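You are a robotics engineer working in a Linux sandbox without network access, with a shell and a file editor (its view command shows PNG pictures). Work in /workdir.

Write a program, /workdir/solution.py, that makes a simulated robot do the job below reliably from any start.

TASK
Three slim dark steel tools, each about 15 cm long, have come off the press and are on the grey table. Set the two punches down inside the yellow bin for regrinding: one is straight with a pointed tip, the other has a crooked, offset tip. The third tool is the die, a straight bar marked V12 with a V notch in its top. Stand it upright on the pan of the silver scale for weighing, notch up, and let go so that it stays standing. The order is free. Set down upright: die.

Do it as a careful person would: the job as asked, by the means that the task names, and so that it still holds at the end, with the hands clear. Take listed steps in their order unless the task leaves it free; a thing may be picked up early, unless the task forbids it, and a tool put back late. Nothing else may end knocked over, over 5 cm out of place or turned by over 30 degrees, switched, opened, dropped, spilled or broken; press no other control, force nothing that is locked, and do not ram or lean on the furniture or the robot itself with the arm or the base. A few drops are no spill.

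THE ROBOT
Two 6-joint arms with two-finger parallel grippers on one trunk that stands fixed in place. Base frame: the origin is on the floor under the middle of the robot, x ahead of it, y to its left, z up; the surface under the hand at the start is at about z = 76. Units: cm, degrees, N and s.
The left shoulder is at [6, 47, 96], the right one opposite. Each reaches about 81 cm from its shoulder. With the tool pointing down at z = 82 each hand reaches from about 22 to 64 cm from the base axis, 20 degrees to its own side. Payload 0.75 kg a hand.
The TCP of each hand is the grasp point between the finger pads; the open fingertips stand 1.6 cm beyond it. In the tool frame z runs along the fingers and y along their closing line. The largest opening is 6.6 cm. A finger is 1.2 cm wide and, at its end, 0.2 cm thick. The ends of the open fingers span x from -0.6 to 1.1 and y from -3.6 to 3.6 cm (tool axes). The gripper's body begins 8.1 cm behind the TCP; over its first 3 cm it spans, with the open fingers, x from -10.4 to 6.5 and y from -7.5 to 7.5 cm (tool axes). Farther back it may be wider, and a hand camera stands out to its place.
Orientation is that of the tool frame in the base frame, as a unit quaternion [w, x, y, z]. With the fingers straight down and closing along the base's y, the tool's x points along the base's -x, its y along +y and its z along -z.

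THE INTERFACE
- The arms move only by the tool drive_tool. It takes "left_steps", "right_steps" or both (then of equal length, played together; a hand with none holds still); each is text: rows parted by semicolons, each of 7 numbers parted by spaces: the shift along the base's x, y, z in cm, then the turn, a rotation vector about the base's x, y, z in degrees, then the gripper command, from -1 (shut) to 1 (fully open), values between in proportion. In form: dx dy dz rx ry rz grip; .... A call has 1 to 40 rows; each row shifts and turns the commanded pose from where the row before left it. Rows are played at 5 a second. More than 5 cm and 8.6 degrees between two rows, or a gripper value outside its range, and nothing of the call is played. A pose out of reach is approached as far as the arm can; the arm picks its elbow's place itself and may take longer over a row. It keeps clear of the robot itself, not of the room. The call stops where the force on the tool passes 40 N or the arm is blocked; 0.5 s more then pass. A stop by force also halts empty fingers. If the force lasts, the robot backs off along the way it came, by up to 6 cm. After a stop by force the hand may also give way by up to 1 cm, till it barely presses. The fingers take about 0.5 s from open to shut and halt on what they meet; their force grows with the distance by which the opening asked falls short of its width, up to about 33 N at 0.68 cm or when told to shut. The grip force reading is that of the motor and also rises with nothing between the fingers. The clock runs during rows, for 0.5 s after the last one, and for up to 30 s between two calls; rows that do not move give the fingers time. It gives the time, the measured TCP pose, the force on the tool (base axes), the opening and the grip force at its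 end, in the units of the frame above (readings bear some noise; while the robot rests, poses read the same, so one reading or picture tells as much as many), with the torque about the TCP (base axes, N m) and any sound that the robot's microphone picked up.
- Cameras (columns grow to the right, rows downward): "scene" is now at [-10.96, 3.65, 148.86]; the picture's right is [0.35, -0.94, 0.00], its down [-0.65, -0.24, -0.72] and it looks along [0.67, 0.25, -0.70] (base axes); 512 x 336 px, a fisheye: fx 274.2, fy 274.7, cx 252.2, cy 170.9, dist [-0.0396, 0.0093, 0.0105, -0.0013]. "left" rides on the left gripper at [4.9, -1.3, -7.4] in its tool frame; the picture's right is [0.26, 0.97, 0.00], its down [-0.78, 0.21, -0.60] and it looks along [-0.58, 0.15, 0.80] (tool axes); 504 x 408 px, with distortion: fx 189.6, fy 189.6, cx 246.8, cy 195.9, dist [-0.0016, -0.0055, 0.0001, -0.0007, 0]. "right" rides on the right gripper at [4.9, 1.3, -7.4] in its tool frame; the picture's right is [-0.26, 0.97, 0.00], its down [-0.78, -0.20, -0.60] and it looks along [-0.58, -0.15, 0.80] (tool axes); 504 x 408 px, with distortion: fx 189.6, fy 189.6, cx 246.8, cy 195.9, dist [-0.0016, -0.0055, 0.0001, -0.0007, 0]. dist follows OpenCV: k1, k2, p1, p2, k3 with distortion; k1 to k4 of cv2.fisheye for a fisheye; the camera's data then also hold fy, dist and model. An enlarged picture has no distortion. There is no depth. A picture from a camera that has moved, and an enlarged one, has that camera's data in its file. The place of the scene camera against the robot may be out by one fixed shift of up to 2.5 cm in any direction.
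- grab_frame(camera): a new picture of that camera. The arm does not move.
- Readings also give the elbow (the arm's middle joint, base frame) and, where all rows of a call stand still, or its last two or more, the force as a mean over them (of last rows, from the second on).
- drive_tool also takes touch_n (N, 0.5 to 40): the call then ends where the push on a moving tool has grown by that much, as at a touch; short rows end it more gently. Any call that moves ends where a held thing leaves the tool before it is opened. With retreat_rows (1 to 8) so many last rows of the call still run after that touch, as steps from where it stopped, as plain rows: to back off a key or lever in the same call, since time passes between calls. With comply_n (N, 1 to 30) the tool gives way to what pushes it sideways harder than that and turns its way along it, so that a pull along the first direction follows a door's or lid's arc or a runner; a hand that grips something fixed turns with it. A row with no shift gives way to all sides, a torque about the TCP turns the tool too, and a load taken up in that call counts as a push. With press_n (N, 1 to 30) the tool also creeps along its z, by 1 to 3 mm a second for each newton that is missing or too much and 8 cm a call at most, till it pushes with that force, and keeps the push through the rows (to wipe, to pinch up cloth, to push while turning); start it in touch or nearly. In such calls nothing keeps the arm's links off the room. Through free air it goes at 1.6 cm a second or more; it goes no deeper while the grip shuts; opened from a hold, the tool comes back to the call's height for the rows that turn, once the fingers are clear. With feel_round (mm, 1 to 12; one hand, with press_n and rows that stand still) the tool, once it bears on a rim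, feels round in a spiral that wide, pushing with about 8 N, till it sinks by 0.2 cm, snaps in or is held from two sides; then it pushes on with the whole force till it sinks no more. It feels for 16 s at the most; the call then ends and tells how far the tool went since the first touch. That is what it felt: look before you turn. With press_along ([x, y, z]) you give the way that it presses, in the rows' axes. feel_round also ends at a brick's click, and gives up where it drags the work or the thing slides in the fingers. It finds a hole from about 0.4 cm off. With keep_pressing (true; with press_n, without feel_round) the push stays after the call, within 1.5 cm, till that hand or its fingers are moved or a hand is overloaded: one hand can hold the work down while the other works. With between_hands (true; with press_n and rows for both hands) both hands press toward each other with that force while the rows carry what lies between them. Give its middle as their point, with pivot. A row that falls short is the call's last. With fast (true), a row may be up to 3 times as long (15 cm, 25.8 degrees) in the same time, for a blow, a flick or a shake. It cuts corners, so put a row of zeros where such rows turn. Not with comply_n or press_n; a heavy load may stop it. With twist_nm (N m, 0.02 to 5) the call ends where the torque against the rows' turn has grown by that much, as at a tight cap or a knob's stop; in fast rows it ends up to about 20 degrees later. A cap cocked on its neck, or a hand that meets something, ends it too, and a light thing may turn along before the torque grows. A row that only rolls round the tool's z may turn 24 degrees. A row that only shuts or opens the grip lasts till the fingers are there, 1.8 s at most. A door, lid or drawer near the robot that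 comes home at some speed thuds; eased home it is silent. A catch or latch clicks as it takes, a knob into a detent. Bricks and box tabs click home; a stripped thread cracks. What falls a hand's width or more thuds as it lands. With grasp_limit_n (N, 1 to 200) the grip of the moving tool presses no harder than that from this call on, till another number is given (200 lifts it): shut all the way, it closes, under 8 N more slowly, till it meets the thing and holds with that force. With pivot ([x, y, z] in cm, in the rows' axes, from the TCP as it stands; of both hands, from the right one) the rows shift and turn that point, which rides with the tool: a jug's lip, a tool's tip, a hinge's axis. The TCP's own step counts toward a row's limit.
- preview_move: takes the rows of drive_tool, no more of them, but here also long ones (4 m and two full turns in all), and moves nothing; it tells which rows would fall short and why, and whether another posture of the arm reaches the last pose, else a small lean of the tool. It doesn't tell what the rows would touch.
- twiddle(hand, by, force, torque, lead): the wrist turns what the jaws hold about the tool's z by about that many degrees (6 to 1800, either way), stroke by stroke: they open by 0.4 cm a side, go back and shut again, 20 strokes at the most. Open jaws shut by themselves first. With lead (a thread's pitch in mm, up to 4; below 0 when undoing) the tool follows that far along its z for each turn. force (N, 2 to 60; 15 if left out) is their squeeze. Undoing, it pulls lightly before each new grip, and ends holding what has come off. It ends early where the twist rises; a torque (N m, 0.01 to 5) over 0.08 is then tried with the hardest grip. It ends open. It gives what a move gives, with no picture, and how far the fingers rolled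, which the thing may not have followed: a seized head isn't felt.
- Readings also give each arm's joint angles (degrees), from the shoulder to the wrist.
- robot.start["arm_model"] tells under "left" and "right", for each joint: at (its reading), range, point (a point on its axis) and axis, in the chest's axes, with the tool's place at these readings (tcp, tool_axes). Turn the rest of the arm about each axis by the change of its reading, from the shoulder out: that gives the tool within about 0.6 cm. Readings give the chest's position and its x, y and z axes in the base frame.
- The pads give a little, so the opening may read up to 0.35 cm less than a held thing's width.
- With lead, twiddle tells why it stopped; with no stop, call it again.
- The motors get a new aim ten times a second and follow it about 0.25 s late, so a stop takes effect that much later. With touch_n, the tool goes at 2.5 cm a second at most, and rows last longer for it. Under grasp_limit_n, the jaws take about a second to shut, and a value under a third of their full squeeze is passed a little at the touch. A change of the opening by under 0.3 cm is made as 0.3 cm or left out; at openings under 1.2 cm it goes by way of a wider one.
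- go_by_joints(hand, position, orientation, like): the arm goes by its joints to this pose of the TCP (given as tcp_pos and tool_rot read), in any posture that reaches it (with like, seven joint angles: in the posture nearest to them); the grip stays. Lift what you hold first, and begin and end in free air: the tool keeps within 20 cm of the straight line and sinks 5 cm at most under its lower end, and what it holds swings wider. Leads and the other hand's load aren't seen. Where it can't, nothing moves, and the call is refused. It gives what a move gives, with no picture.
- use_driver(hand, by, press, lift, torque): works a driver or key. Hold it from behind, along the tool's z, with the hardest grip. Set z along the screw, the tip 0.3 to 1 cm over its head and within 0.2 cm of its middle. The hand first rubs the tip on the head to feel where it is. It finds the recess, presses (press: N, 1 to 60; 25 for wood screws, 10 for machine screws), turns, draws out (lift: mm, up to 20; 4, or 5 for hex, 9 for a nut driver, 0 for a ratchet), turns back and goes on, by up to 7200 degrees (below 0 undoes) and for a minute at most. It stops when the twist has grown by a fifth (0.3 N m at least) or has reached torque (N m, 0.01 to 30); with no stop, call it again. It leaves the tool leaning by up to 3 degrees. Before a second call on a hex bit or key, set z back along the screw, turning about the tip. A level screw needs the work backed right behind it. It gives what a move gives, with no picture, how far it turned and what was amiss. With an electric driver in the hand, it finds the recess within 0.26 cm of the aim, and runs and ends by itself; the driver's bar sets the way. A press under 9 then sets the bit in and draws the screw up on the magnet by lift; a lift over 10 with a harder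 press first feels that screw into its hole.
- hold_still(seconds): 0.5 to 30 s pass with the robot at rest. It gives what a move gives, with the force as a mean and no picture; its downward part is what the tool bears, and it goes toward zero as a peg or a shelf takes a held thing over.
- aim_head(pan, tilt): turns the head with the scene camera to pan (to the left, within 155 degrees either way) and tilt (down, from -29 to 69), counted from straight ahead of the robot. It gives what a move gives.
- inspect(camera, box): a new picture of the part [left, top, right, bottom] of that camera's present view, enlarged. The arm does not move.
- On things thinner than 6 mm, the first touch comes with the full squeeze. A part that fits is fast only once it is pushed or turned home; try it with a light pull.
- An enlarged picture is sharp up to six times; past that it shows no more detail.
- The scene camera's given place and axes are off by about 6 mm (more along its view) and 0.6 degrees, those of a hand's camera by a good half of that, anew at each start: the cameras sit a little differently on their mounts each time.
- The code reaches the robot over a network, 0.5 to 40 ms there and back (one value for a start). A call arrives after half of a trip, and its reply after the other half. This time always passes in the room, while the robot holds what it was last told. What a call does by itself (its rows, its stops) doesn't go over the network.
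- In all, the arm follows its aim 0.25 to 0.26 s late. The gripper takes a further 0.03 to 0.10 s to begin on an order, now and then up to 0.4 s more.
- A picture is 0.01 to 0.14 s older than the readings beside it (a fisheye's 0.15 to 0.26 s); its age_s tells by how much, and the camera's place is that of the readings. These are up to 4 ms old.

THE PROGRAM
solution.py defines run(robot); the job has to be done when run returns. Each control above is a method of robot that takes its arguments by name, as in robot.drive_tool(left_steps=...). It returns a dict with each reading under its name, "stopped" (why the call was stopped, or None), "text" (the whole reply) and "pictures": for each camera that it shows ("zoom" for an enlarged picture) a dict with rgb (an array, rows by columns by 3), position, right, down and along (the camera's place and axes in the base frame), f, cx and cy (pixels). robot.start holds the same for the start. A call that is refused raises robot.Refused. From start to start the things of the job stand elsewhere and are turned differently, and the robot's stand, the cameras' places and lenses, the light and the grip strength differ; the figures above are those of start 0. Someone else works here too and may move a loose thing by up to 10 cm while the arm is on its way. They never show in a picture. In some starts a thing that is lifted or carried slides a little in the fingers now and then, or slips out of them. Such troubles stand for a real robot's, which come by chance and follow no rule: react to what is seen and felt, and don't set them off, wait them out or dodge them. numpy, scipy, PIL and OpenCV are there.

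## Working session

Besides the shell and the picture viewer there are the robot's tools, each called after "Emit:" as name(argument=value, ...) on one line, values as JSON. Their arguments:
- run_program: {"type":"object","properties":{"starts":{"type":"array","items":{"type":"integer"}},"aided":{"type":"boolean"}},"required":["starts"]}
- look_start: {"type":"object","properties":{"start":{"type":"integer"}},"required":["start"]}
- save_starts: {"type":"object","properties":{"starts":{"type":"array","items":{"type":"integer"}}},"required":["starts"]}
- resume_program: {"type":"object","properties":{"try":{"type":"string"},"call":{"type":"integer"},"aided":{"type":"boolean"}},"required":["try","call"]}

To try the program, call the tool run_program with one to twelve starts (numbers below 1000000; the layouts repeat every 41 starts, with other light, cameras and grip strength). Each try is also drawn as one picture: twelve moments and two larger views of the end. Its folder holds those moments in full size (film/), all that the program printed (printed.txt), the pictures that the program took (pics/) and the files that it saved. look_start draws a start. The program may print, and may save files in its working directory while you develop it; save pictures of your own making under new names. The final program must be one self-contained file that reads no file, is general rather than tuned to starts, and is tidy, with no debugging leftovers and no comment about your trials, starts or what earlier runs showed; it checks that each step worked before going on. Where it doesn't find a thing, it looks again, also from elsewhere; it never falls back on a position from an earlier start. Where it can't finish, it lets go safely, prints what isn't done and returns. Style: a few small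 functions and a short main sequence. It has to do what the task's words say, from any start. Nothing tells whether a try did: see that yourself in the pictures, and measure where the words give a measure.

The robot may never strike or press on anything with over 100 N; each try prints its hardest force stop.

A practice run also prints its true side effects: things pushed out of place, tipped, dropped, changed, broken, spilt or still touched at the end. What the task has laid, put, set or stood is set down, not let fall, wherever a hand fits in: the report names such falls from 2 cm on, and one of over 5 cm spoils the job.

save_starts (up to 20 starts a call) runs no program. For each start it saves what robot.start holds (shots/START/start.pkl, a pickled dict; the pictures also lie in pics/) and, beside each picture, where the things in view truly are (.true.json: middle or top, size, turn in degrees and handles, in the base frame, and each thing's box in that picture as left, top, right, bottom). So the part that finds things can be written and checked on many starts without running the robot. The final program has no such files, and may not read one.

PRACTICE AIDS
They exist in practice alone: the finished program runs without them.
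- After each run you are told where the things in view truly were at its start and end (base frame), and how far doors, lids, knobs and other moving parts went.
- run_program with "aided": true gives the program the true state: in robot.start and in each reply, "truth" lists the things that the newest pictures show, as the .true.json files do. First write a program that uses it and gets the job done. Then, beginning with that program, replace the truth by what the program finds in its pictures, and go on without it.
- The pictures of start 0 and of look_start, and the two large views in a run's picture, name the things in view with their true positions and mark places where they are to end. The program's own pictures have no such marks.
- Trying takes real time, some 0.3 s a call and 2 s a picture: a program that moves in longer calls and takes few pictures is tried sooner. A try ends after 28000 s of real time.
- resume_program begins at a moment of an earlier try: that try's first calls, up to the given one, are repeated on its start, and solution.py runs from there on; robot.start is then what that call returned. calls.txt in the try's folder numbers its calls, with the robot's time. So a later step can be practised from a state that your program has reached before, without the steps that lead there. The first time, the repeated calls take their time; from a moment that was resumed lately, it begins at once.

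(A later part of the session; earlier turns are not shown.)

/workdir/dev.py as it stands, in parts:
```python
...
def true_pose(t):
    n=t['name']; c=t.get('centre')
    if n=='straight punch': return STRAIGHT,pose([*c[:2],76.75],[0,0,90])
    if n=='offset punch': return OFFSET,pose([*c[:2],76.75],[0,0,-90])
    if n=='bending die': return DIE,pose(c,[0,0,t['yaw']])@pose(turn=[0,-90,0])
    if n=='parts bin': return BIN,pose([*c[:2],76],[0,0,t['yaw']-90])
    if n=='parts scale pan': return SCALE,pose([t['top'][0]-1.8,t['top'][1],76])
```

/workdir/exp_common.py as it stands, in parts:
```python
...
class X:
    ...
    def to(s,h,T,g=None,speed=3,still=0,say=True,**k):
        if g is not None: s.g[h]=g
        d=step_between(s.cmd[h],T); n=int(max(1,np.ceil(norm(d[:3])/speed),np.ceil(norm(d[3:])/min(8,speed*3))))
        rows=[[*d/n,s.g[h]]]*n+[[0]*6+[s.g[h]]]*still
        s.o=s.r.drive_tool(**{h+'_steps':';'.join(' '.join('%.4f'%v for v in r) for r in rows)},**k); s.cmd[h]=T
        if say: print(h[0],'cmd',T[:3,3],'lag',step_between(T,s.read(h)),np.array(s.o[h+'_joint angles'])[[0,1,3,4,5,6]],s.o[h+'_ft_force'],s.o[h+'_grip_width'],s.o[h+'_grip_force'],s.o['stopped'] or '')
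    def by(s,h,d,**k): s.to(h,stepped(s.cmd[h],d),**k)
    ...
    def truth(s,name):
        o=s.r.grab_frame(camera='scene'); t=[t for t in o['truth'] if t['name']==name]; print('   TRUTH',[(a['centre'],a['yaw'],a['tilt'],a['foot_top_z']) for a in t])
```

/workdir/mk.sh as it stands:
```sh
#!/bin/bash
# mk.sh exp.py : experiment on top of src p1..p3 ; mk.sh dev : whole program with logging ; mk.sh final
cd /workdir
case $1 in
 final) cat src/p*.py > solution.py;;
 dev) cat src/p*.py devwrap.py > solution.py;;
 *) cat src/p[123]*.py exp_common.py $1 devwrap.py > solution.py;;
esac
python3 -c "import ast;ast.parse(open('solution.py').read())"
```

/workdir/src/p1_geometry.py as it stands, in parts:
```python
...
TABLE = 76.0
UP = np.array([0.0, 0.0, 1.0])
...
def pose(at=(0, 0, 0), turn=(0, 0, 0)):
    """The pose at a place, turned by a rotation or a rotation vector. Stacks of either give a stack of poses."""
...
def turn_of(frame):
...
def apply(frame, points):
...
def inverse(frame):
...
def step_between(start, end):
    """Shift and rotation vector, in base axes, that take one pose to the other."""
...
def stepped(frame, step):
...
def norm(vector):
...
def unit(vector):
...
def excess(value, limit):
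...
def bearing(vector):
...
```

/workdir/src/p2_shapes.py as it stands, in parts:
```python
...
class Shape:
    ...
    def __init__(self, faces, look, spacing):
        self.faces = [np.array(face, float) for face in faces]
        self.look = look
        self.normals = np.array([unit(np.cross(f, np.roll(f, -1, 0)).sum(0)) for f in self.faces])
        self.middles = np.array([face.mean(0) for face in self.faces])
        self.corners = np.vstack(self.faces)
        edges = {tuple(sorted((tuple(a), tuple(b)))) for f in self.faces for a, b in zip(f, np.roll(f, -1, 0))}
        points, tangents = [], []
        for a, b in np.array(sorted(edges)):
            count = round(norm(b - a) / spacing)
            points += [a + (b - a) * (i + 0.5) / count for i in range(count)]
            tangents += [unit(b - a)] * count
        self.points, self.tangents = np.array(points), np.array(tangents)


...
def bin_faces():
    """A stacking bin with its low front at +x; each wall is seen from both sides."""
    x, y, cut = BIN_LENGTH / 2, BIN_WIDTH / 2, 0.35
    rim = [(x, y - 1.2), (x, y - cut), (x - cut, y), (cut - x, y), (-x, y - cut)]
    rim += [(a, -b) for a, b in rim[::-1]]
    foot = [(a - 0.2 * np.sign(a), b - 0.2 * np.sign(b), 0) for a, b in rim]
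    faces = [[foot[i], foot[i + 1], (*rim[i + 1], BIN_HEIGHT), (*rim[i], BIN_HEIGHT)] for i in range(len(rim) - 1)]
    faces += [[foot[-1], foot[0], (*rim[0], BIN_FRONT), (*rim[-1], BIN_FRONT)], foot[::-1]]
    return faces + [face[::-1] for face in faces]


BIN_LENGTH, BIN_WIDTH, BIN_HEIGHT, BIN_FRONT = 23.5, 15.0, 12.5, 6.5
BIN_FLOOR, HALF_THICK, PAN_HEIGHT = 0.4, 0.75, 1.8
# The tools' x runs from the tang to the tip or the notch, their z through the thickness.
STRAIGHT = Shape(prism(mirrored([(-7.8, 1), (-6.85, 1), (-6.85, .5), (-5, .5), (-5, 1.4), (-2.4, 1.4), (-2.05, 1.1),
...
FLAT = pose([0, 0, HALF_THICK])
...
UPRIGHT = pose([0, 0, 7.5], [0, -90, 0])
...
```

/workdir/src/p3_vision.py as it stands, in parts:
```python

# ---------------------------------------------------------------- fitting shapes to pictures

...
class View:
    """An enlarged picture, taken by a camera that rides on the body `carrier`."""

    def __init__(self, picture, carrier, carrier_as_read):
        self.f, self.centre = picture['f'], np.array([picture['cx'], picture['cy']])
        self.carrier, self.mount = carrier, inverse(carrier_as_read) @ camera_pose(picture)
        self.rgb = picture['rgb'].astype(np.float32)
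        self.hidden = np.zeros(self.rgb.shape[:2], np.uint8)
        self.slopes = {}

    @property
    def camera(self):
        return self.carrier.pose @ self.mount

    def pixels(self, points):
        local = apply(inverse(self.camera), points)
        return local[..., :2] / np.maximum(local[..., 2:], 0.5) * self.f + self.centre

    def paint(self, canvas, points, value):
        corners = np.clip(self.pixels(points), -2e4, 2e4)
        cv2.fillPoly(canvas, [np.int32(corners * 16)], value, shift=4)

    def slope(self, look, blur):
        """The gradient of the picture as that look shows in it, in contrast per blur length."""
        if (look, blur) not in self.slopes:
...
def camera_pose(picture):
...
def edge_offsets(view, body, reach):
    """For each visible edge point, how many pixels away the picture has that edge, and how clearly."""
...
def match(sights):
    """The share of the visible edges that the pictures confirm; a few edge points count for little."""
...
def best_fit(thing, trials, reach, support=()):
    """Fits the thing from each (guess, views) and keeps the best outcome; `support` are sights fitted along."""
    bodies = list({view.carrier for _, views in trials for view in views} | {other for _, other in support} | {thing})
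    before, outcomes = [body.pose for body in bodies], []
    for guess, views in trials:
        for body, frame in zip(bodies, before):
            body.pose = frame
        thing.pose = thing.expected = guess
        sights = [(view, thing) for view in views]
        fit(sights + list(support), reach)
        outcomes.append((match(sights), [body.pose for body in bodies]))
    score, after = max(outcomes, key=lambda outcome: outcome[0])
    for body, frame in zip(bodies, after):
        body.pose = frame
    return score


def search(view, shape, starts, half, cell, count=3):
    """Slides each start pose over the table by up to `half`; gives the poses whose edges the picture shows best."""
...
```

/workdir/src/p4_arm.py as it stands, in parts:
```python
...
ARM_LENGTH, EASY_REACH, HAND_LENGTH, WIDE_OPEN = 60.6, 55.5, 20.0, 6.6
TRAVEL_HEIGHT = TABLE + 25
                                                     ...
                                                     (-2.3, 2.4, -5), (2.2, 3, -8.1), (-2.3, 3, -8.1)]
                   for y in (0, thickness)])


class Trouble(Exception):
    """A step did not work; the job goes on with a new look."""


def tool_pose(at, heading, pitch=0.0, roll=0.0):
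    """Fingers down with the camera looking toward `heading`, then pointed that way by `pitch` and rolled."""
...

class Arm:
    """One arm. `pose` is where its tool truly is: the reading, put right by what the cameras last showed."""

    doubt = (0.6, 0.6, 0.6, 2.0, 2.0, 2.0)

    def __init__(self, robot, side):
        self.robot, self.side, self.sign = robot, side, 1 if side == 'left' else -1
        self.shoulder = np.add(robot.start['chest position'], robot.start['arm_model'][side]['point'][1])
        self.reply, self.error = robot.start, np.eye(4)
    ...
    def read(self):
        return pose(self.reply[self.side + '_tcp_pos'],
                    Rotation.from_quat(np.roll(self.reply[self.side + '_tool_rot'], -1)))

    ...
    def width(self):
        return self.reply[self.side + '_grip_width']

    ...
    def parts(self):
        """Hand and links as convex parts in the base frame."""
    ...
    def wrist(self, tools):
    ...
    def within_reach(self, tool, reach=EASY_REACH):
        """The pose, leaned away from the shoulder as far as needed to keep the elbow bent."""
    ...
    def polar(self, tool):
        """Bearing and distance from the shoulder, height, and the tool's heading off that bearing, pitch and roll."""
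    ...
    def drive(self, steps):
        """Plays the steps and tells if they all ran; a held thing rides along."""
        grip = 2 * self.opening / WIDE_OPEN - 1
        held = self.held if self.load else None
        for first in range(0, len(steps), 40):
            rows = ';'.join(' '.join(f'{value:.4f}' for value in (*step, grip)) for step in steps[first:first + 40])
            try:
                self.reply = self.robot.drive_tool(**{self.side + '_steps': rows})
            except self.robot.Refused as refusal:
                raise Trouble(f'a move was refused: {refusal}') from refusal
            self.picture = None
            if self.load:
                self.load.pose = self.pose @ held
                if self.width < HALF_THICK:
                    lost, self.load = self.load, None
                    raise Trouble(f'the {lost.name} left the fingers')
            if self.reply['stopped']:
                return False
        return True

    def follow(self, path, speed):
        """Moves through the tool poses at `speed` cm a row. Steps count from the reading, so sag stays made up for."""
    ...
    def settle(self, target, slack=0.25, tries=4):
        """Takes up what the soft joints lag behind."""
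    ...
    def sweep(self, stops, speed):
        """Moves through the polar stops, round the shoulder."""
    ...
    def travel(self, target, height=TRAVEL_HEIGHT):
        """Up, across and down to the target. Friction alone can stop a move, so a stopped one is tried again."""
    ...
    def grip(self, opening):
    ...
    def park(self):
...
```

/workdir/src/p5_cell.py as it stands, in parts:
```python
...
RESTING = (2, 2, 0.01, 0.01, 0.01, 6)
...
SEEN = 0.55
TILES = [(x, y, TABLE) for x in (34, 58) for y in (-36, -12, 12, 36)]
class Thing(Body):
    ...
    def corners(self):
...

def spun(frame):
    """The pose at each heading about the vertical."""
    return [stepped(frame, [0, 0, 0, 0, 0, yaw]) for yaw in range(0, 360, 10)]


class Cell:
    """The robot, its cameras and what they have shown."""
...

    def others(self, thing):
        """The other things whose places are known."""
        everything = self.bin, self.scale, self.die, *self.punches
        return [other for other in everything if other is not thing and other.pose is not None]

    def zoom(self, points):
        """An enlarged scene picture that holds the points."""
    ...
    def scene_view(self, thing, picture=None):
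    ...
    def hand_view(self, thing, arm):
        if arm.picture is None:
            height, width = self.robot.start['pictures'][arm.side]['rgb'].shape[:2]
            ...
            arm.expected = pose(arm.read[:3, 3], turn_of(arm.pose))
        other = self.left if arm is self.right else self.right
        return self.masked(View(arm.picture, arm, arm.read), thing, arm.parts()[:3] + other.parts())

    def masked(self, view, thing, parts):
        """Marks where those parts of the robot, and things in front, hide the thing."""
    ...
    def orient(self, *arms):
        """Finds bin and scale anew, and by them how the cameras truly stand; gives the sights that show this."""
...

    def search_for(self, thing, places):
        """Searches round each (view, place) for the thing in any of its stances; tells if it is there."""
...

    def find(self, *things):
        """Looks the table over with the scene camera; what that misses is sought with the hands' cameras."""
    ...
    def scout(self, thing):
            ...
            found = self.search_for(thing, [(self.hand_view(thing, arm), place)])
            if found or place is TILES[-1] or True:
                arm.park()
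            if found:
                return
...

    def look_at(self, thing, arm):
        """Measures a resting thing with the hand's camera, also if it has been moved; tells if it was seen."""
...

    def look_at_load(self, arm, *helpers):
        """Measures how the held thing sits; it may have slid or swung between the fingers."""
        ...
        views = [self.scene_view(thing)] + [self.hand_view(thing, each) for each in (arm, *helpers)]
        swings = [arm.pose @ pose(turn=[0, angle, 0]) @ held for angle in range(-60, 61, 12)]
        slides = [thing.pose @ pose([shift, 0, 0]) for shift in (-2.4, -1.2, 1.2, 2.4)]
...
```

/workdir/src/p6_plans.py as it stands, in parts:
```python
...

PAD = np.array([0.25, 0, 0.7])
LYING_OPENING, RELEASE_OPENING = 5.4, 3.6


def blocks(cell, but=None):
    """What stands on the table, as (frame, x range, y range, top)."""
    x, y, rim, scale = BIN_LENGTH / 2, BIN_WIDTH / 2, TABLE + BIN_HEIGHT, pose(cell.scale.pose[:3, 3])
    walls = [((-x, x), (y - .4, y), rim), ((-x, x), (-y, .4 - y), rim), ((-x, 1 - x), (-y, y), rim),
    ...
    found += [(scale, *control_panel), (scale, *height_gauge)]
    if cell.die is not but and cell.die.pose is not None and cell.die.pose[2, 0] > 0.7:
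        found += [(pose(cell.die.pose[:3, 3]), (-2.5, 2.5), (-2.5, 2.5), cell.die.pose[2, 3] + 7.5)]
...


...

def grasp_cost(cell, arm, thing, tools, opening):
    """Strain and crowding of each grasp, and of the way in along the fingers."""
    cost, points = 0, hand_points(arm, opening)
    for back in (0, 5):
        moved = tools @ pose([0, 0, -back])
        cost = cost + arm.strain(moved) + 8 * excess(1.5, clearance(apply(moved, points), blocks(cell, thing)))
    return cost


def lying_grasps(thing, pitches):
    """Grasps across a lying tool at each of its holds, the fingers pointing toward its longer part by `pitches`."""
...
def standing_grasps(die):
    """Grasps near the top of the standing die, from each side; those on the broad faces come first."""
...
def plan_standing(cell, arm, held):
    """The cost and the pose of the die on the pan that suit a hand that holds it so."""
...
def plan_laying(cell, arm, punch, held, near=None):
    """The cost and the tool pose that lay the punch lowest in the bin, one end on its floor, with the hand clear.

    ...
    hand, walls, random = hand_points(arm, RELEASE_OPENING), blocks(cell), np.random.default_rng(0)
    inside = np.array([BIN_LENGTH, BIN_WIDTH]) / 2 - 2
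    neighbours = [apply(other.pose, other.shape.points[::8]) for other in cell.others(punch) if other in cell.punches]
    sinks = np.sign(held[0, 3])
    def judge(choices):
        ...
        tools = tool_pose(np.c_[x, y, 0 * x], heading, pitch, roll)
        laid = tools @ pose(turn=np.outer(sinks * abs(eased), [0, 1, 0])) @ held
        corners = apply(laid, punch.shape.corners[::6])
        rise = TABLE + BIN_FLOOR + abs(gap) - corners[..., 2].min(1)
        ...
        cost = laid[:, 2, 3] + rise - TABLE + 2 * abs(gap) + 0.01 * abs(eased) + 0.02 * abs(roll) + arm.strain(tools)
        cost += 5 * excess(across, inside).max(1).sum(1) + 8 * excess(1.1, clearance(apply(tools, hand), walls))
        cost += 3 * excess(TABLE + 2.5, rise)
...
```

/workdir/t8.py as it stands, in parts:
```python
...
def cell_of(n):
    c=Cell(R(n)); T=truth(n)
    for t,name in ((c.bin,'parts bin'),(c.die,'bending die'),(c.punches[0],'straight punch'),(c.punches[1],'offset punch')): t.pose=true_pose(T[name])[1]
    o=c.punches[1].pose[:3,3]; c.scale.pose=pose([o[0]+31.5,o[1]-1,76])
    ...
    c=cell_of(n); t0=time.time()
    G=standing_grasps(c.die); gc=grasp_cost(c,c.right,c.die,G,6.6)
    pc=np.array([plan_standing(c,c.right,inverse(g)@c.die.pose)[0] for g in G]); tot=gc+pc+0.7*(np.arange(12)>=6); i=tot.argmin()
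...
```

```bash
cd /workdir && sed -i 's/self.corners = np.vstack(self.faces)/self.corners = np.unique(np.vstack(self.faces), axis=0)/' src/p2_shapes.py && sed -i 's/corners = apply(laid, punch.shape.corners\[::6\])/corners = apply(laid, punch.shape.corners)/' src/p6_plans.py && python3 - <<'E'
s=open('/workdir/t8.py').read()
a=s.index("    G=standing_grasps"); 
s=s[:a]+'''    s=f'{n:2d} '
    c.die.pose=pose(c.scale.pose[:3,3]+(0,0,1.8))@UPRIGHT
    p=c.punches[1]
    for arm in c.arms:
        G=lying_grasps(p,(20,28,35)); gc=grasp_cost(c,arm,p,G,5.4); res=[]
        for i in np.argsort(gc)[:3 if arm.sign>0 else 6]:
            held=inverse(G[i])@p.pose; cost,tool,e=plan_laying(c,arm,p,held); res.append((cost+gc[i],i,tool,e,tool@pose(turn=[0,e,0])@held))
        cost,i,tool,e,laid=min(res,key=lambda r:r[0])
        s+=f' | g{i:2d} {gc[i]:4.1f} d{norm(arm.wrist(G[i])):.1f} c{cost:4.1f} drop {laid[2,3]-77.15:.1f} e{e:3.0f} '+' '.join('%4.0f'%v for v in arm.polar(tool)[3:])
    print(s,flush=True)
'''
open('/workdir/t9.py','w').write(s)
E
export OMP_NUM_THREADS=1 OPENBLAS_NUM_THREADS=1; python3 t9.py $(seq 0 19) > v/o1.txt & python3 t9.py $(seq 20 39) > v/o2.txt; wait; cat v/o1.txt v/o2.txt
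```

```text
 0  | g10 24.0 d54.6 c27.4 drop 2.0 e-19 -159    0   -0 | g 1  0.0 d38.6 c 5.7 drop 4.1 e 14  -49   26    9
 1  | g 6  1.1 d56.3 c 4.4 drop 2.2 e -0  120    3    1 | g 5  0.0 d31.9 c 6.1 drop 4.4 e 40    6   41    6
 2  | g 6  4.8 d56.3 c 8.1 drop 2.1 e -3   47    0   -1 | g 1  0.1 d34.7 c 5.6 drop 4.0 e 11  -48   22   10
 3  | g 6  2.8 d56.3 c 6.1 drop 2.1 e -3 -134    1   -0 | g 5  0.0 d31.9 c 5.6 drop 3.8 e  0  102   -3  -15
 4  | g 7 13.1 d55.9 c16.5 drop 2.2 e  2  144   -1   -0 | g 2  0.1 d33.3 c 3.9 drop 2.5 e -0   12    9    1
 5  | g 7 23.8 d55.9 c27.2 drop 2.2 e  3  150   -0   -0 | g 5  0.0 d31.9 c 3.7 drop 2.5 e  7 -148   -9    1
 6  | g11 24.2 d56.1 c27.7 drop 2.2 e 17   61   -0   -0 | g 2  0.0 d30.6 c 3.5 drop 2.1 e-12  140   -1    1
 7  | g 8 24.0 d53.9 c27.4 drop 2.1 e-11   79    0   -0 | g 3  0.1 d33.1 c 3.8 drop 2.4 e  2  138   -7    0
 8  | g 7 23.4 d51.5 c26.7 drop 2.2 e  3  129   -0   -0 | g 5  0.1 d34.9 c 4.5 drop 2.6 e  1 -161  -14    3
 9  | g 7 18.1 d55.9 c21.4 drop 2.1 e  2   48   -1    1 | g 5  0.0 d31.9 c 4.0 drop 2.7 e  9  105   -5   -4
10  | g 8  0.0 d53.9 c 3.3 drop 2.0 e-10 -129    3   -2 | g 1  0.1 d34.7 c 6.4 drop 4.9 e 15  -21   37    3
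11  | g 8 16.7 d58.4 c20.1 drop 2.1 e-11   69    1   -0 | g 3  0.0 d30.3 c 3.7 drop 2.4 e  2  130   -7    1
12  | g 6  0.0 d51.9 c 3.4 drop 2.1 e -3   23    1    0 | g 5  0.1 d34.9 c 8.4 drop 6.4 e 10  -42   38   24
13  | g 6 14.2 d56.3 c17.5 drop 2.1 e -2  124    1   -0 | g 4  0.0 d32.1 c 4.2 drop 2.7 e -0   19   14    1
14  | g 6  6.6 d51.9 c10.0 drop 2.1 e -3 -141    0    0 | g 4  0.1 d35.2 c 7.7 drop 6.0 e -5 -147  -30   16
15  | g 6  3.7 d51.9 c 7.1 drop 2.1 e -3 -138    1    0 | g 1  0.0 d38.1 c 7.6 drop 6.0 e 13  -25   49    6
16  | g11 24.2 d56.1 c27.7 drop 2.2 e 16  144   -2   -1 | g 0  0.1 d31.9 c 3.5 drop 2.2 e -2   26    1    0
17  | g 6 22.0 d58.7 c25.4 drop 2.2 e -1   44    2    1 | g 2  0.0 d37.4 c 7.2 drop 5.9 e -5  159  -33   -3
18  | g 7 24.0 d51.5 c27.4 drop 2.2 e  3  129    0   -0 | g 1  0.0 d38.1 c 5.9 drop 4.5 e 17    8   36   -2
19  | g 8 24.0 d53.9 c27.4 drop 2.1 e -9   69    2   -0 | g 0  0.1 d35.0 c 3.5 drop 2.2 e -2  -98    1    0
20  | g 7 16.5 d55.9 c19.9 drop 2.2 e  2   55   -0   -0 | g 5  0.0 d31.9 c 3.9 drop 2.7 e  1  108  -12   -0
21  | g10 24.0 d54.6 c27.4 drop 2.1 e-17  141    2   -0 | g 5  0.0 d36.1 c 4.1 drop 2.9 e  0 -148  -12    1
22  | g 6 24.0 d51.9 c27.4 drop 2.2 e -2 -121    1    0 | g 1  0.0 d38.1 c 5.5 drop 4.0 e 15  -39   27    5
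23  | g 6 15.7 d56.3 c19.1 drop 2.1 e -2  150    1   -0 | g 4  0.0 d32.1 c 4.5 drop 2.7 e -2   31   13   -1
24  | g 6 23.6 d56.3 c26.9 drop 2.1 e -1 -124    2    1 | g 4  0.0 d32.1 c 3.6 drop 2.3 e -8  -40    9   -2
25  | g 6  6.5 d51.9 c 9.9 drop 2.1 e -3 -122    0    0 | g 1  0.0 d38.1 c 7.6 drop 6.0 e 12   -9   49   -5
26  | g 6 23.7 d51.9 c27.0 drop 2.1 e -3  148    1   -1 | g 4  0.1 d35.2 c 4.1 drop 2.6 e -2   13   12    1
27  | g 8 11.7 d58.4 c15.0 drop 2.1 e-11   59    0   -0 | g 5  0.0 d29.4 c 4.1 drop 2.8 e  5  105   -8   -3
28  | g 7 15.0 d55.9 c18.3 drop 2.2 e  3 -114    0   -0 | g 5  0.0 d31.9 c 4.4 drop 2.9 e  4  103   -9   -4
29  | g 6  0.3 d56.3 c 3.7 drop 2.1 e -3 -150   -0   -0 | g 4  0.0 d32.1 c 6.0 drop 4.2 e -2   91   -2  -24
30  | g 6  0.0 d51.9 c 3.3 drop 2.1 e -4   40   -1    0 | g 4  0.1 d35.2 c 7.9 drop 6.3 e-12  146  -37  -14
31  | g 8  0.0 d54.0 c 3.4 drop 2.1 e-12   51   -0    0 | g 7  0.0 d50.6 c 6.4 drop 4.9 e 18  -30   41    6
32  | g 6 19.5 d51.9 c22.9 drop 2.1 e -3 -150    0   -0 | g 1  0.0 d38.1 c 7.2 drop 5.6 e 12  -30   42   11
33  | g 7 15.7 d51.5 c19.0 drop 2.1 e  5  136    1    1 | g 1  0.0 d38.1 c 6.0 drop 4.6 e 18    1   37    1
34  | g 8  0.0 d53.9 c 3.4 drop 2.1 e-11 -146    1    0 | g 1  0.1 d34.7 c 7.8 drop 6.0 e  4  -39   38   22
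35  | g 7 23.2 d55.9 c26.6 drop 2.2 e  3  -93   -0   -0 | g 3  0.1 d33.1 c 3.8 drop 2.5 e  0  143   -8    0
36  | g10  0.0 d54.6 c 3.5 drop 2.1 e-20   21   -2   -1 | g 1  0.0 d38.7 c 7.6 drop 6.0 e  8  -29   43   11
37  | g 8  0.0 d53.9 c 3.3 drop 2.1 e-10 -153    2   -0 | g 4  0.0 d32.1 c 6.9 drop 5.0 e-22  143  -28  -17
38  | g 8  0.0 d53.9 c 3.4 drop 2.2 e-10 -137    1   -0 | g 1  0.1 d34.7 c 6.4 drop 4.7 e 18  -39   38    6
39  | g11 24.2 d56.1 c27.7 drop 2.2 e 16  -80   -2    0 | g 1  0.1 d31.7 c 3.6 drop 2.3 e  0  149   -2   -0
```

```bash
cd /workdir && python3 - <<'E'
s=open('src/p3_vision.py').read()
s=s.replace('''    """Fits the thing from each (guess, views) and keeps the best outcome; `support` are sights fitted along."""''','''    """Fits the thing from each (guess, views), with the sights in `support`; keeps the first or a clearly better one."""''')
s=s.replace('''    score, after = max(outcomes, key=lambda outcome: outcome[0])
''','''    score, after = max(outcomes, key=lambda outcome: outcome[0] + 0.03 * (outcome is outcomes[0]))
''')
open('src/p3_vision.py','w').write(s)
s=open('src/p4_arm.py').read()
s=s.replace('''class Trouble(''','''PAD = np.array([0.25, 0, 0.7])


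class Trouble(''').replace("for y in (0, thickness)])\n\n\nPAD","for y in (0, thickness)])\nPAD")
s=s.replace('''class Arm:''','''def swung(held, angle):
    """A held thing's pose in the tool frame, once it has turned between the pads."""
    return pose(PAD, np.multiply.outer(angle, [0, 1, 0])) @ pose(-PAD) @ held


class Arm:''')
open('src/p4_arm.py','w').write(s)
s=open('src/p5_cell.py').read()
s=s.replace("arm.pose @ pose(turn=[0, angle, 0]) @ held for angle in range(-60, 61, 12)]","arm.pose @ swung(held, angle) for angle in sorted(range(-60, 61, 12), key=abs)]")
s=s.replace('''            if found or place is TILES[-1] or True:
                arm.park()
''','''            arm.park()
''')
s+='''
    def look_in_bin(self, punch, arm):
        """Tells if the punch is seen lying in the bin."""
        support = self.orient(arm)
        floor = np.r_[self.bin.pose[:2, 3], TABLE + BIN_FLOOR]
        punch.pose, punch.doubt = pose(floor) @ FLAT, (2, 2, 0.5, 8, 8, 8)
        views = [self.hand_view(punch, arm), self.scene_view(punch, self.zoom(self.bin.corners))]
        starts = [start for stance in punch.stances for start in spun(pose(floor) @ stance)]
        guesses = [guess for view in views for guess in search(view, punch.shape, starts, 8, 0.5)]
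        score = best_fit(punch, [(guess, views) for guess in guesses], 10, support)
        return score > 0.8 * SEEN and (abs(apply(inverse(self.bin.pose), punch.middle)[:2]) < BIN_HALF).all()
'''
open('src/p5_cell.py','w').write(s)
s=open('src/p2_shapes.py').read()
s=s.replace("BIN_FLOOR, HALF_THICK","BIN_HALF = np.array([BIN_LENGTH, BIN_WIDTH]) / 2\nBIN_FLOOR, HALF_THICK")
s=s.replace("x, y, cut = BIN_LENGTH / 2, BIN_WIDTH / 2, 0.35","(x, y), cut = BIN_HALF, 0.35")
s=s.replace("BIN_LENGTH, BIN_WIDTH, BIN_HEIGHT, BIN_FRONT = 23.5, 15.0, 12.5, 6.5\nBIN_HALF = np.array([BIN_LENGTH, BIN_WIDTH]) / 2\nBIN_FLOOR, HALF_THICK, PAN_HEIGHT = 0.4, 0.75, 1.8","BIN_HALF, BIN_HEIGHT, BIN_FRONT, BIN_FLOOR = np.array([11.75, 7.5]), 12.5, 6.5, 0.4\nHALF_THICK, PAN_HEIGHT = 0.75, 1.8")
open('src/p2_shapes.py','w').write(s)
s=open('src/p6_plans.py').read()
s=s.replace("PAD = np.array([0.25, 0, 0.7])\n","")
s=s.replace("x, y, rim, scale = BIN_LENGTH / 2, BIN_WIDTH / 2, TABLE","(x, y), rim, scale = BIN_HALF, TABLE")
s=s.replace("    inside = np.array([BIN_LENGTH, BIN_WIDTH]) / 2 - 2\n","")
s=s.replace("excess(across, inside)","excess(across, BIN_HALF - 2)")
s=s.replace("tools @ pose(turn=np.outer(sinks * abs(eased), [0, 1, 0])) @ held","tools @ swung(held, sinks * abs(eased))")
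s=s.replace('''    for back in (0, 5):
        moved = tools @ pose([0, 0, -back])
''','''    for back in (0, 5):
        moved = backed_off(tools, thing, back)
''')
s=s.replace('''def grasp_cost(''','''def backed_off(tools, thing, distance):
    """The way to a standing thing is along the fingers, to a lying one from above."""
    return tools @ pose([0, 0, -distance]) if thing.stands else pose(distance * UP) @ tools


def grasp_cost(''').replace("and of the way in along the fingers.","and of the way to it.")
s=s.replace("cell.die.pose is not None and cell.die.pose[2, 0] > 0.7","cell.die.stands")
open('src/p6_plans.py','w').write(s)
s=open('src/p5_cell.py').read()
s=s.replace('''

def spun(frame):''','''
    @property
    def stands(self):
        return self.pose is not None and self.pose[2, 0] > 0.9


def spun(frame):''')
open('src/p5_cell.py','w').write(s)
E
cat > src/p7_job.py <<'E'


# ---------------------------------------------------------------- the job

def pick(cell, arm, thing, tool, opening):
    """Closes in on the thing in two stages, looking at it from each, and grips it."""
    grasp = inverse(thing.pose) @ tool
    arm.grip(opening)
    arm.travel(arm.within_reach(backed_off(tool, thing, 12)))
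    for back, limit in ((4.5, 3.0), (0, 1.5)):
        before = thing.pose
        if not cell.look_at(thing, arm):
            thing.pose = None
            raise Trouble(f'the {thing.name} is not where it was')
        change = step_between(before, thing.pose)
        if norm(change[:3]) > limit or norm(change[3:]) > 15:
            raise Trouble(f'the {thing.name} has been moved')
        target = backed_off(thing.pose @ grasp, thing, back)
        if not arm.follow([backed_off(target, thing, 0.5)], 1.0 if back else 0.5):
            raise Trouble(f'the hand was stopped on its way to the {thing.name}')
        arm.settle(target)
    arm.grip(0)
    if not 1 < arm.width < 4.5:
        raise Trouble(f'the fingers missed the {thing.name}')
    arm.load = thing
    arm.follow([stepped(arm.pose, 5.5 * UP)], 0.7)


def lay_in_bin(cell, arm):
    """Lowers the punch till its long end lies on the bin's floor, and on as far as the hand fits; then lets go."""
    punch = arm.load
    _, tool, _ = plan_laying(cell, arm, punch, arm.held)
    arm.travel(arm.within_reach(pose([*tool[:2, 3], TRAVEL_HEIGHT], turn_of(tool))))
    for near in (None, tool):
        cell.look_at_load(arm)
        _, tool, eased = plan_laying(cell, arm, punch, arm.held, near if near is None else tool)
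        laid, hanging = (apply(tool @ swung(arm.held, angle), punch.shape.corners) for angle in (eased, 0))
        touch = stepped(tool, (laid - hanging)[hanging[:, 2].argmin()])
        if near is None:
            arm.travel(stepped(touch, 3 * UP))
            arm.settle(stepped(touch, 2.5 * UP), 0.4)
    arm.follow([touch, tool], 0.4)
    arm.settle(tool)
    cell.look_at_load(arm)
    arm.grip(RELEASE_OPENING)
    arm.sweep([arm.polar(arm.within_reach(pose([*tool[:2, 3], TRAVEL_HEIGHT], turn_of(tool))))], 2)


def bin_punch(cell, punch):
    options = []
    for arm in cell.arms:
        tools = lying_grasps(punch, (20, 28, 35))
        costs = grasp_cost(cell, arm, punch, tools, LYING_OPENING)
        options += [(cost, arm, tool) for cost, tool in zip(costs, tools)]
    best = np.inf, None, None
    for cost, arm, tool in sorted(options, key=lambda option: option[0]):
        if cost + 4 < best[0]:
            total = cost + plan_laying(cell, arm, punch, inverse(tool) @ punch.pose)[0]
            best = min(best, (total, arm, tool), key=lambda option: option[0])
    _, arm, tool = best
    cell.other(arm).park()
    pick(cell, arm, punch, tool, LYING_OPENING)
    lay_in_bin(cell, arm)
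    if not cell.look_in_bin(punch, arm):
        punch.pose = None
        raise Trouble(f'the {punch.name} is not seen in the bin')


def lean_of(die):
    return np.degrees(np.arccos(min(die.pose[2, 0], 1)))


def righted(die, gap):
    """The die turned upright about its foot, with that gap above the pan."""
    foot = apply(die.pose, [-7.5, 0, 0])
    turn = unit(np.cross(die.pose[:3, 0], UP)) * lean_of(die)
    return pose([*foot[:2], TABLE + PAN_HEIGHT + gap + 7.5], turn_of(stepped(die.pose, [0, 0, 0, *turn])))


def watch_pan(cell, helper):
    """Brings the free hand's camera to where it sees the pan from the side."""
    pan = cell.scale.pose[:3, 3]
    toward = unit((pan - helper.shoulder) * (1, 1, 0))
    helper.grip(WIDE_OPEN)
    helper.travel(tool_pose(pan - 25 * toward + 24 * UP, bearing(toward), 40))


def stand_on_pan(cell, arm, helper):
    """Carries the die over the pan, rights it by sight, lowers it till its foot is down, and lets go."""
    die = arm.load
    _, stand = plan_standing(cell, arm, arm.held)
    start, end = arm.polar(arm.pose), arm.polar(stepped(stand @ inverse(arm.held), 4 * UP))
    for speed in (1.5, 0.7, 0.4):
        if arm.sweep([np.r_[end[0], arm.polar(arm.pose)[1], end[2], arm.polar(arm.pose)[3:]], end], speed):
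            break
    for _ in range(10):
        cell.look_at_load(arm, helper)
        gap = die.corners[:, 2].min() - TABLE - PAN_HEIGHT
        if lean_of(die) < 1.8 and gap < 0.15:
            break
        ready = lean_of(die) < 1.3 and gap < 1.5
        target = righted(die, -0.2 if ready else 0.8) @ inverse(arm.held)
        arm.follow([target], 0.3)
        arm.settle(target, 0.15)
    arm.grip(WIDE_OPEN)
    arm.follow([arm.pose @ pose([0, 0, -11])], 1.0)


def weigh_die(cell, die):
    arm, helper = cell.right, cell.left
    tools = standing_grasps(die)
    costs = grasp_cost(cell, arm, die, tools, WIDE_OPEN) + 0.7 * (np.arange(len(tools)) >= len(tools) / 2)
    costs += [plan_standing(cell, arm, inverse(tool) @ die.pose)[0] for tool in tools]
    pick(cell, arm, die, tools[costs.argmin()], WIDE_OPEN)
    watch_pan(cell, helper)
    stand_on_pan(cell, arm, helper)
    die.pose, die.doubt = righted(die, 0), RESTING
    if not cell.look_at(die, arm):
        die.pose = None
        raise Trouble('the die is not seen standing on the pan')


def back_away(cell):
    for arm in cell.arms:
        arm.grip(WIDE_OPEN)
        arm.park()


def run(robot):
    cell = Cell(robot)
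    for arm in cell.arms:
        arm.travel(tool_pose([28, 24 * arm.sign, TABLE + 30], -45 * arm.sign))
    cell.find(cell.bin, cell.scale)
    cell.orient(*cell.arms)
    cell.find(cell.die, *cell.punches)
    for thing, step in [(cell.die, weigh_die), *((punch, bin_punch) for punch in cell.punches)]:
        for _ in range(4):
            try:
                if thing.pose is None:
                    back_away(cell)
                    cell.find(thing)
                step(cell, thing)
                break
            except Trouble as trouble:
                print(trouble)
    back_away(cell)
E
python3 - <<'E'
s=open('/workdir/src/p5_cell.py').read()
s=s.replace('''    def others(self, thing):''','''    def other(self, arm):
        return self.left if arm is self.right else self.right

    def others(self, thing):''')
s=s.replace('''        other = self.left if arm is self.right else self.right
        return self.masked(View(arm.picture, arm, arm.read), thing, arm.parts()[:3] + other.parts())''','''        return self.masked(View(arm.picture, arm, arm.read), thing, arm.parts()[:3] + self.other(arm).parts())''')
open('/workdir/src/p5_cell.py','w').write(s)
E
cat > devwrap.py <<'E'


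import pickle as _pickle, time as _time, traceback as _tb, os as _os
_D={'truth':{},'n':0,'k':0,'t':0}
_out=open('dbg.txt','w')
def _p(*a): print('[%3d %5.1f]'%(_D['n'],_D['t']),*a,file=_out,flush=True)
_print=print
_N={'bin':'parts bin','die':'bending die','scale':'parts scale pan'}
class _Log:
    def __init__(s,robot): s._r=robot; s._L=[('start',{},robot.start)]; s.start=robot.start; s.Refused=robot.Refused
    def __getattr__(s,name):
        f=getattr(s._r,name)
        def call(**k):
            o=f(**k); _D['n']+=1; _D['t']=o.get('time_s',_D['t'])
            for t in o.get('truth') or []: _D['truth'][t['name']]=t
            c=dict(o); c['pictures']={n:dict(p,rgb=cv2.imencode('.png',p['rgb'])[1]) for n,p in (o.get('pictures') or {}).items()}
            s._L.append((name,k,c))
            if name=='drive_tool':
                h='left' if 'left_steps' in k else 'right'; rows=np.array([r.split() for r in k[h+'_steps'].split(';')],float)
                _p('   ',h[0],len(rows),'d',np.round(rows[:,:6].sum(0),1),'at',np.round(o[h+'_tcp_pos'],1),'q',np.round(o[h+'_joint angles'])[[3,4,5,6]],'F',np.round(o[h+'_ft_force']),'w',o[h+'_grip_width'],o[h+'_grip_force'],('STOP '+o['stopped'][:90]) if o['stopped'] else '',[l for l in o['text'].split('\n') if 'sound' in l or 'heard' in l] or '')
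            return o
        return call
def _show(sights,tag):
    ims={}
    for view,t in sights:
        if t.pose is None: continue
        key=(round(view.f,2),tuple(np.round(view.mount[:3,2],4)),id(view.carrier))
        if key not in ims:
            im=np.clip(view.rgb[...,::-1]*1.7,0,255).astype(np.uint8); im[view.hidden>0,2]=80; ims[key]=im
        P,N,off,cl=edge_offsets(view,t,4.)
        for q,o,c in zip(view.pixels(P),off,cl): cv2.circle(ims[key],tuple(np.int32(q*16)),16,(0,255,0) if c>.4 and abs(o)<1.5 else (0,0,255),-1,cv2.LINE_AA,4)
    M=np.zeros((512,512*len(ims),3),np.uint8)
    for i,im in enumerate(ims.values()): M[:im.shape[0],512*i:512*i+im.shape[1]]=im
    if ims: cv2.imwrite('o%03d_%s.jpg'%(_D['n'],tag),M,[1,88])
def _desc(t):
    if t.pose is None: return t.name+' none'
    T=_D['truth'].get(_N.get(t.name,t.name),{}); c=T.get('centre') or T.get('top')
    s='%s at %s az %.0f lean %.1f low %.2f'%(t.name,np.round(t.pose[:3,3],1),bearing(t.pose[:3,1 if t.stands else 0]),np.degrees(np.arccos(min(1,abs(t.pose[2,0])))),t.corners[:,2].min())
    if t.stands: s+=' ax %s'%np.round(np.degrees(t.pose[:2,0]),1)
    return s+' | TRUE %s yaw %s tilt %s low %s'%(c,T.get('yaw'),T.get('tilt'),(T.get('foot_top_z') or [0])[0])
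_fit,_best=fit,best_fit
def fit(sights,reach=16.):
    _fit(sights,reach); _D['sights']=sights
def best_fit(thing,trials,reach,support=()):
    _D['score']=_best(thing,trials,reach,support); return _D['score']
def _wrap(name):
    f=getattr(Cell,name)
    def g(self,*a):
        t0=_time.process_time(); r=f(self,*a); arms=[x for x in a if isinstance(x,Arm)]; things=[x for x in a if isinstance(x,Thing)] or [arms[0].load if name=='look_at_load' else self.bin]
        S=_D['sights']
        if name=='orient':
            _p('  orient',' '.join('%.2f'%match([s]) for s in S),'head',np.round(step_between(camera_pose(self.fisheye),self.head.pose),1),*[np.round(step_between(x.read,x.pose),1) for x in arms])
            if len(arms)==2 and not arms[0].load and not arms[1].load: _show(S,name)
            return r
        for t in things: _p(name,r if not isinstance(r,float) else '','%.2f'%_D['score'],[round(float(match([s])),2) for s in S if s[1] is t],_desc(t),*[np.round(step_between(x.read,x.pose),1) for x in arms],'%.1fs'%(_time.process_time()-t0))
        if name!='search_for': _show([s for s in S if s[1] is things[0]]+[s for s in S if s[0].carrier is not self.head and s[1] is not things[0]],name)
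        return r
    setattr(Cell,name,g)
for _n in ('orient','search_for','look_at','look_at_load','look_in_bin'): _wrap(_n)
def _trace(name):
    f=globals()[name]
    def g(*a,**k):
        _p('>>',name,*[getattr(x,'side',None) or getattr(x,'name','') for x in a])
        try: return f(*a,**k)
        except Trouble as e: _p('!! TROUBLE',e); raise
    globals()[name]=g
for _n in ('pick','lay_in_bin','bin_punch','stand_on_pan','weigh_die','back_away','relay','stand_up'):
    if _n in globals(): _trace(_n)
_run=run
def run(robot):
    L=_Log(robot)
    np.set_printoptions(precision=2,suppress=True,linewidth=170)
    try: _run(L)
    finally: _p('cpu',_time.process_time()); _pickle.dump(L._L,open('log.pkl','wb'))
E
./mk.sh dev
```

```text
(no output)
```

Emit:
run_program(starts=[4], aided=true)

```text
start 4: the program crashed; ended at 257 s after 204 calls; force stops 5, the hardest at 50 N; side effects: none; picture: runs/009_start4/film.png
truly, at the start (base frame, cm): straight punch middle [36.0, 31.0, 76.7], turned -90.0 degrees; parts bin middle [34.2, 9.9, 82.2], turned 3.0 degrees; offset punch middle [31.5, -14.0, 76.7], turned -171.0 degrees; bending die middle [42.7, -15.5, 83.5], turned 123.0 degrees; parts scale pan top [64.8, -15.0, 77.8], turned -90.0 degrees; gauge slider middle [70.7, 14.7, 92.0], slid to 0.0 (shut 0.0, open 9.8); parts scale tare button middle [54.4, -20.5, 77.9], slid to -0.0 (shut 0.0, open 0.2); bend key middle [54.5, -35.0, 84.3], slid to -0.0 (shut 0.0, open 0.5)
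truly, at the end (base frame, cm): straight punch middle [36.5, 8.0, 77.1], turned 134.0 degrees; parts bin middle [34.2, 9.9, 82.2], turned 3.0 degrees; offset punch middle [32.5, 7.2, 77.1], turned -51.0 degrees; bending die middle [63.6, -16.3, 85.3], turned 41.0 degrees; parts scale pan top [64.8, -15.0, 77.8], turned -90.0 degrees; microfibre cloth middle [35.7, -49.2, 76.3], its own corners [[24.8, -37.9, 76.3], [24.3, -59.4, 76.4], [45.9, -60.0, 76.3], [46.5, -38.6, 76.4]], 100% lying open; belt stop key middle [54.5, -49.0, 84.3], slid to -0.0 (shut 0.0, open 0.5); belt run key middle [54.5, -42.0, 84.3], slid to -0.0 (shut 0.0, open 0.5); counter reset key middle [54.5, -56.0, 84.3], slid to -0.0 (shut 0.0, open 0.5); bend key middle [54.5, -35.0, 84.3], slid to -0.0 (shut 0.0, open 0.5); back gauge switch middle [59.0, -61.3, 84.7], turned to -45.0 degrees (shut -45.0, open 45.0); angle bracket middle [56.8, 42.0, 78.7], turned -87.0 degrees; angle dial middle [63.2, -43.5, 84.7], turned to -50.0 degrees (shut -50.0, open 50.0); channel bracket middle [57.0, 56.0, 77.5], turned -93.0 degrees; regrip switch middle [63.2, -52.0, 84.7], turned to -45.0 degrees (shut -45.0, open 45.0); control switch middle [63.2, -35.0, 84.7], turned to 45.0 degrees (shut -45.0, open 45.0)
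truly, parts that move: gauge slider slides from 0 (shut) to 98 (open) mm: 0 at the start, 0 to 0 on the way, 0 at the end; parts scale tare button slides from 0 (shut) to 2 (open) mm: -0 at the start, -0 to -0 on the way, -0 at the end; bend key slides from 0 (shut) to 5 (open) mm: -0 at the start, -0 to -0 on the way, -0 at the end; belt stop key slides from 0 (shut) to 5 (open) mm: -0 at the start, -0 to -0 on the way, -0 at the end; control switch turns from -45 (shut) to 45 (open) degrees: 45 at the start, 45 to 45 on the way, 45 at the end; belt run key slides from 0 (shut) to 5 (open) mm: -0 at the start, -0 to -0 on the way, -0 at the end; angle dial turns from -50 (shut) to 50 (open) degrees: -50 at the start, -50 to -50 on the way, -50 at the end; regrip switch turns from -45 (shut) to 45 (open) degrees: -45 at the start, -45 to -45 on the way, -45 at the end
    m, n = a.shape[-2:]
    ^^^^
ValueError: not enough values to unpack (expected 2, got 0)

During handling of the above exception, another exception occurred:

Traceback (most recent call last):
  File "solution.py", line 985, in run
    try: _run(L)
         ~~~~^^^
  File "solution.py", line 907, in run
    cell.find(thing)
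    ~~~~~~~~~^^^^^^^
  File "solution.py", line 598, in find
    if not self.search_for(thing, [(self.scene_view(thing, p), at) for p, at in zip(pictures, TILES)]):
           ~~~~~~~~~~~~~~~^^^^^^^^^^^^^^^^^^^^^^^^^^^^^^^^^^^^^^^^^^^^^^^^^^^^^^^^^^^^^^^^^^^^^^^^^^^^
  File "solution.py", line 967, in g
    for t in things: _p(name,r if not isinstance(r,float) else '','%.2f'%_D['score'],[round(float(match([s])),2) for s in S if s[1] is t],_desc(t),*[np.round(step_between(x.read,x.pose),1) for x in arms],'%.1fs'%(_time.process_time()-t0))
                                                                                                  ~~~~~^^^^^
  File "solution.py", line 251, in match
    points, _, offsets, clarity = edge_offsets(view, thing, 4.0)
                                  ~~~~~~~~~~~~^^^^^^^^^^^^^^^^^^
  File "solution.py", line 207, in edge_offsets
    points, normals, signed = visible_edges(view, body.shape, body.pose)
                              ~~~~~~~~~~~~~^^^^^^^^^^^^^^^^^^^^^^^^^^^^^
  File "solution.py", line 187, in visible_edges
    eye = apply(inverse(frame), view.camera[:3, 3])
                ~~~~~~~^^^^^^^
  File "solution.py", line 30, in inverse
    return np.linalg.inv(frame)
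           ~~~~~~~~~~~~~^^^^^^^
numpy.linalg.LinAlgError: 0-dimensional array given. Array must be at least two-dimensional
```

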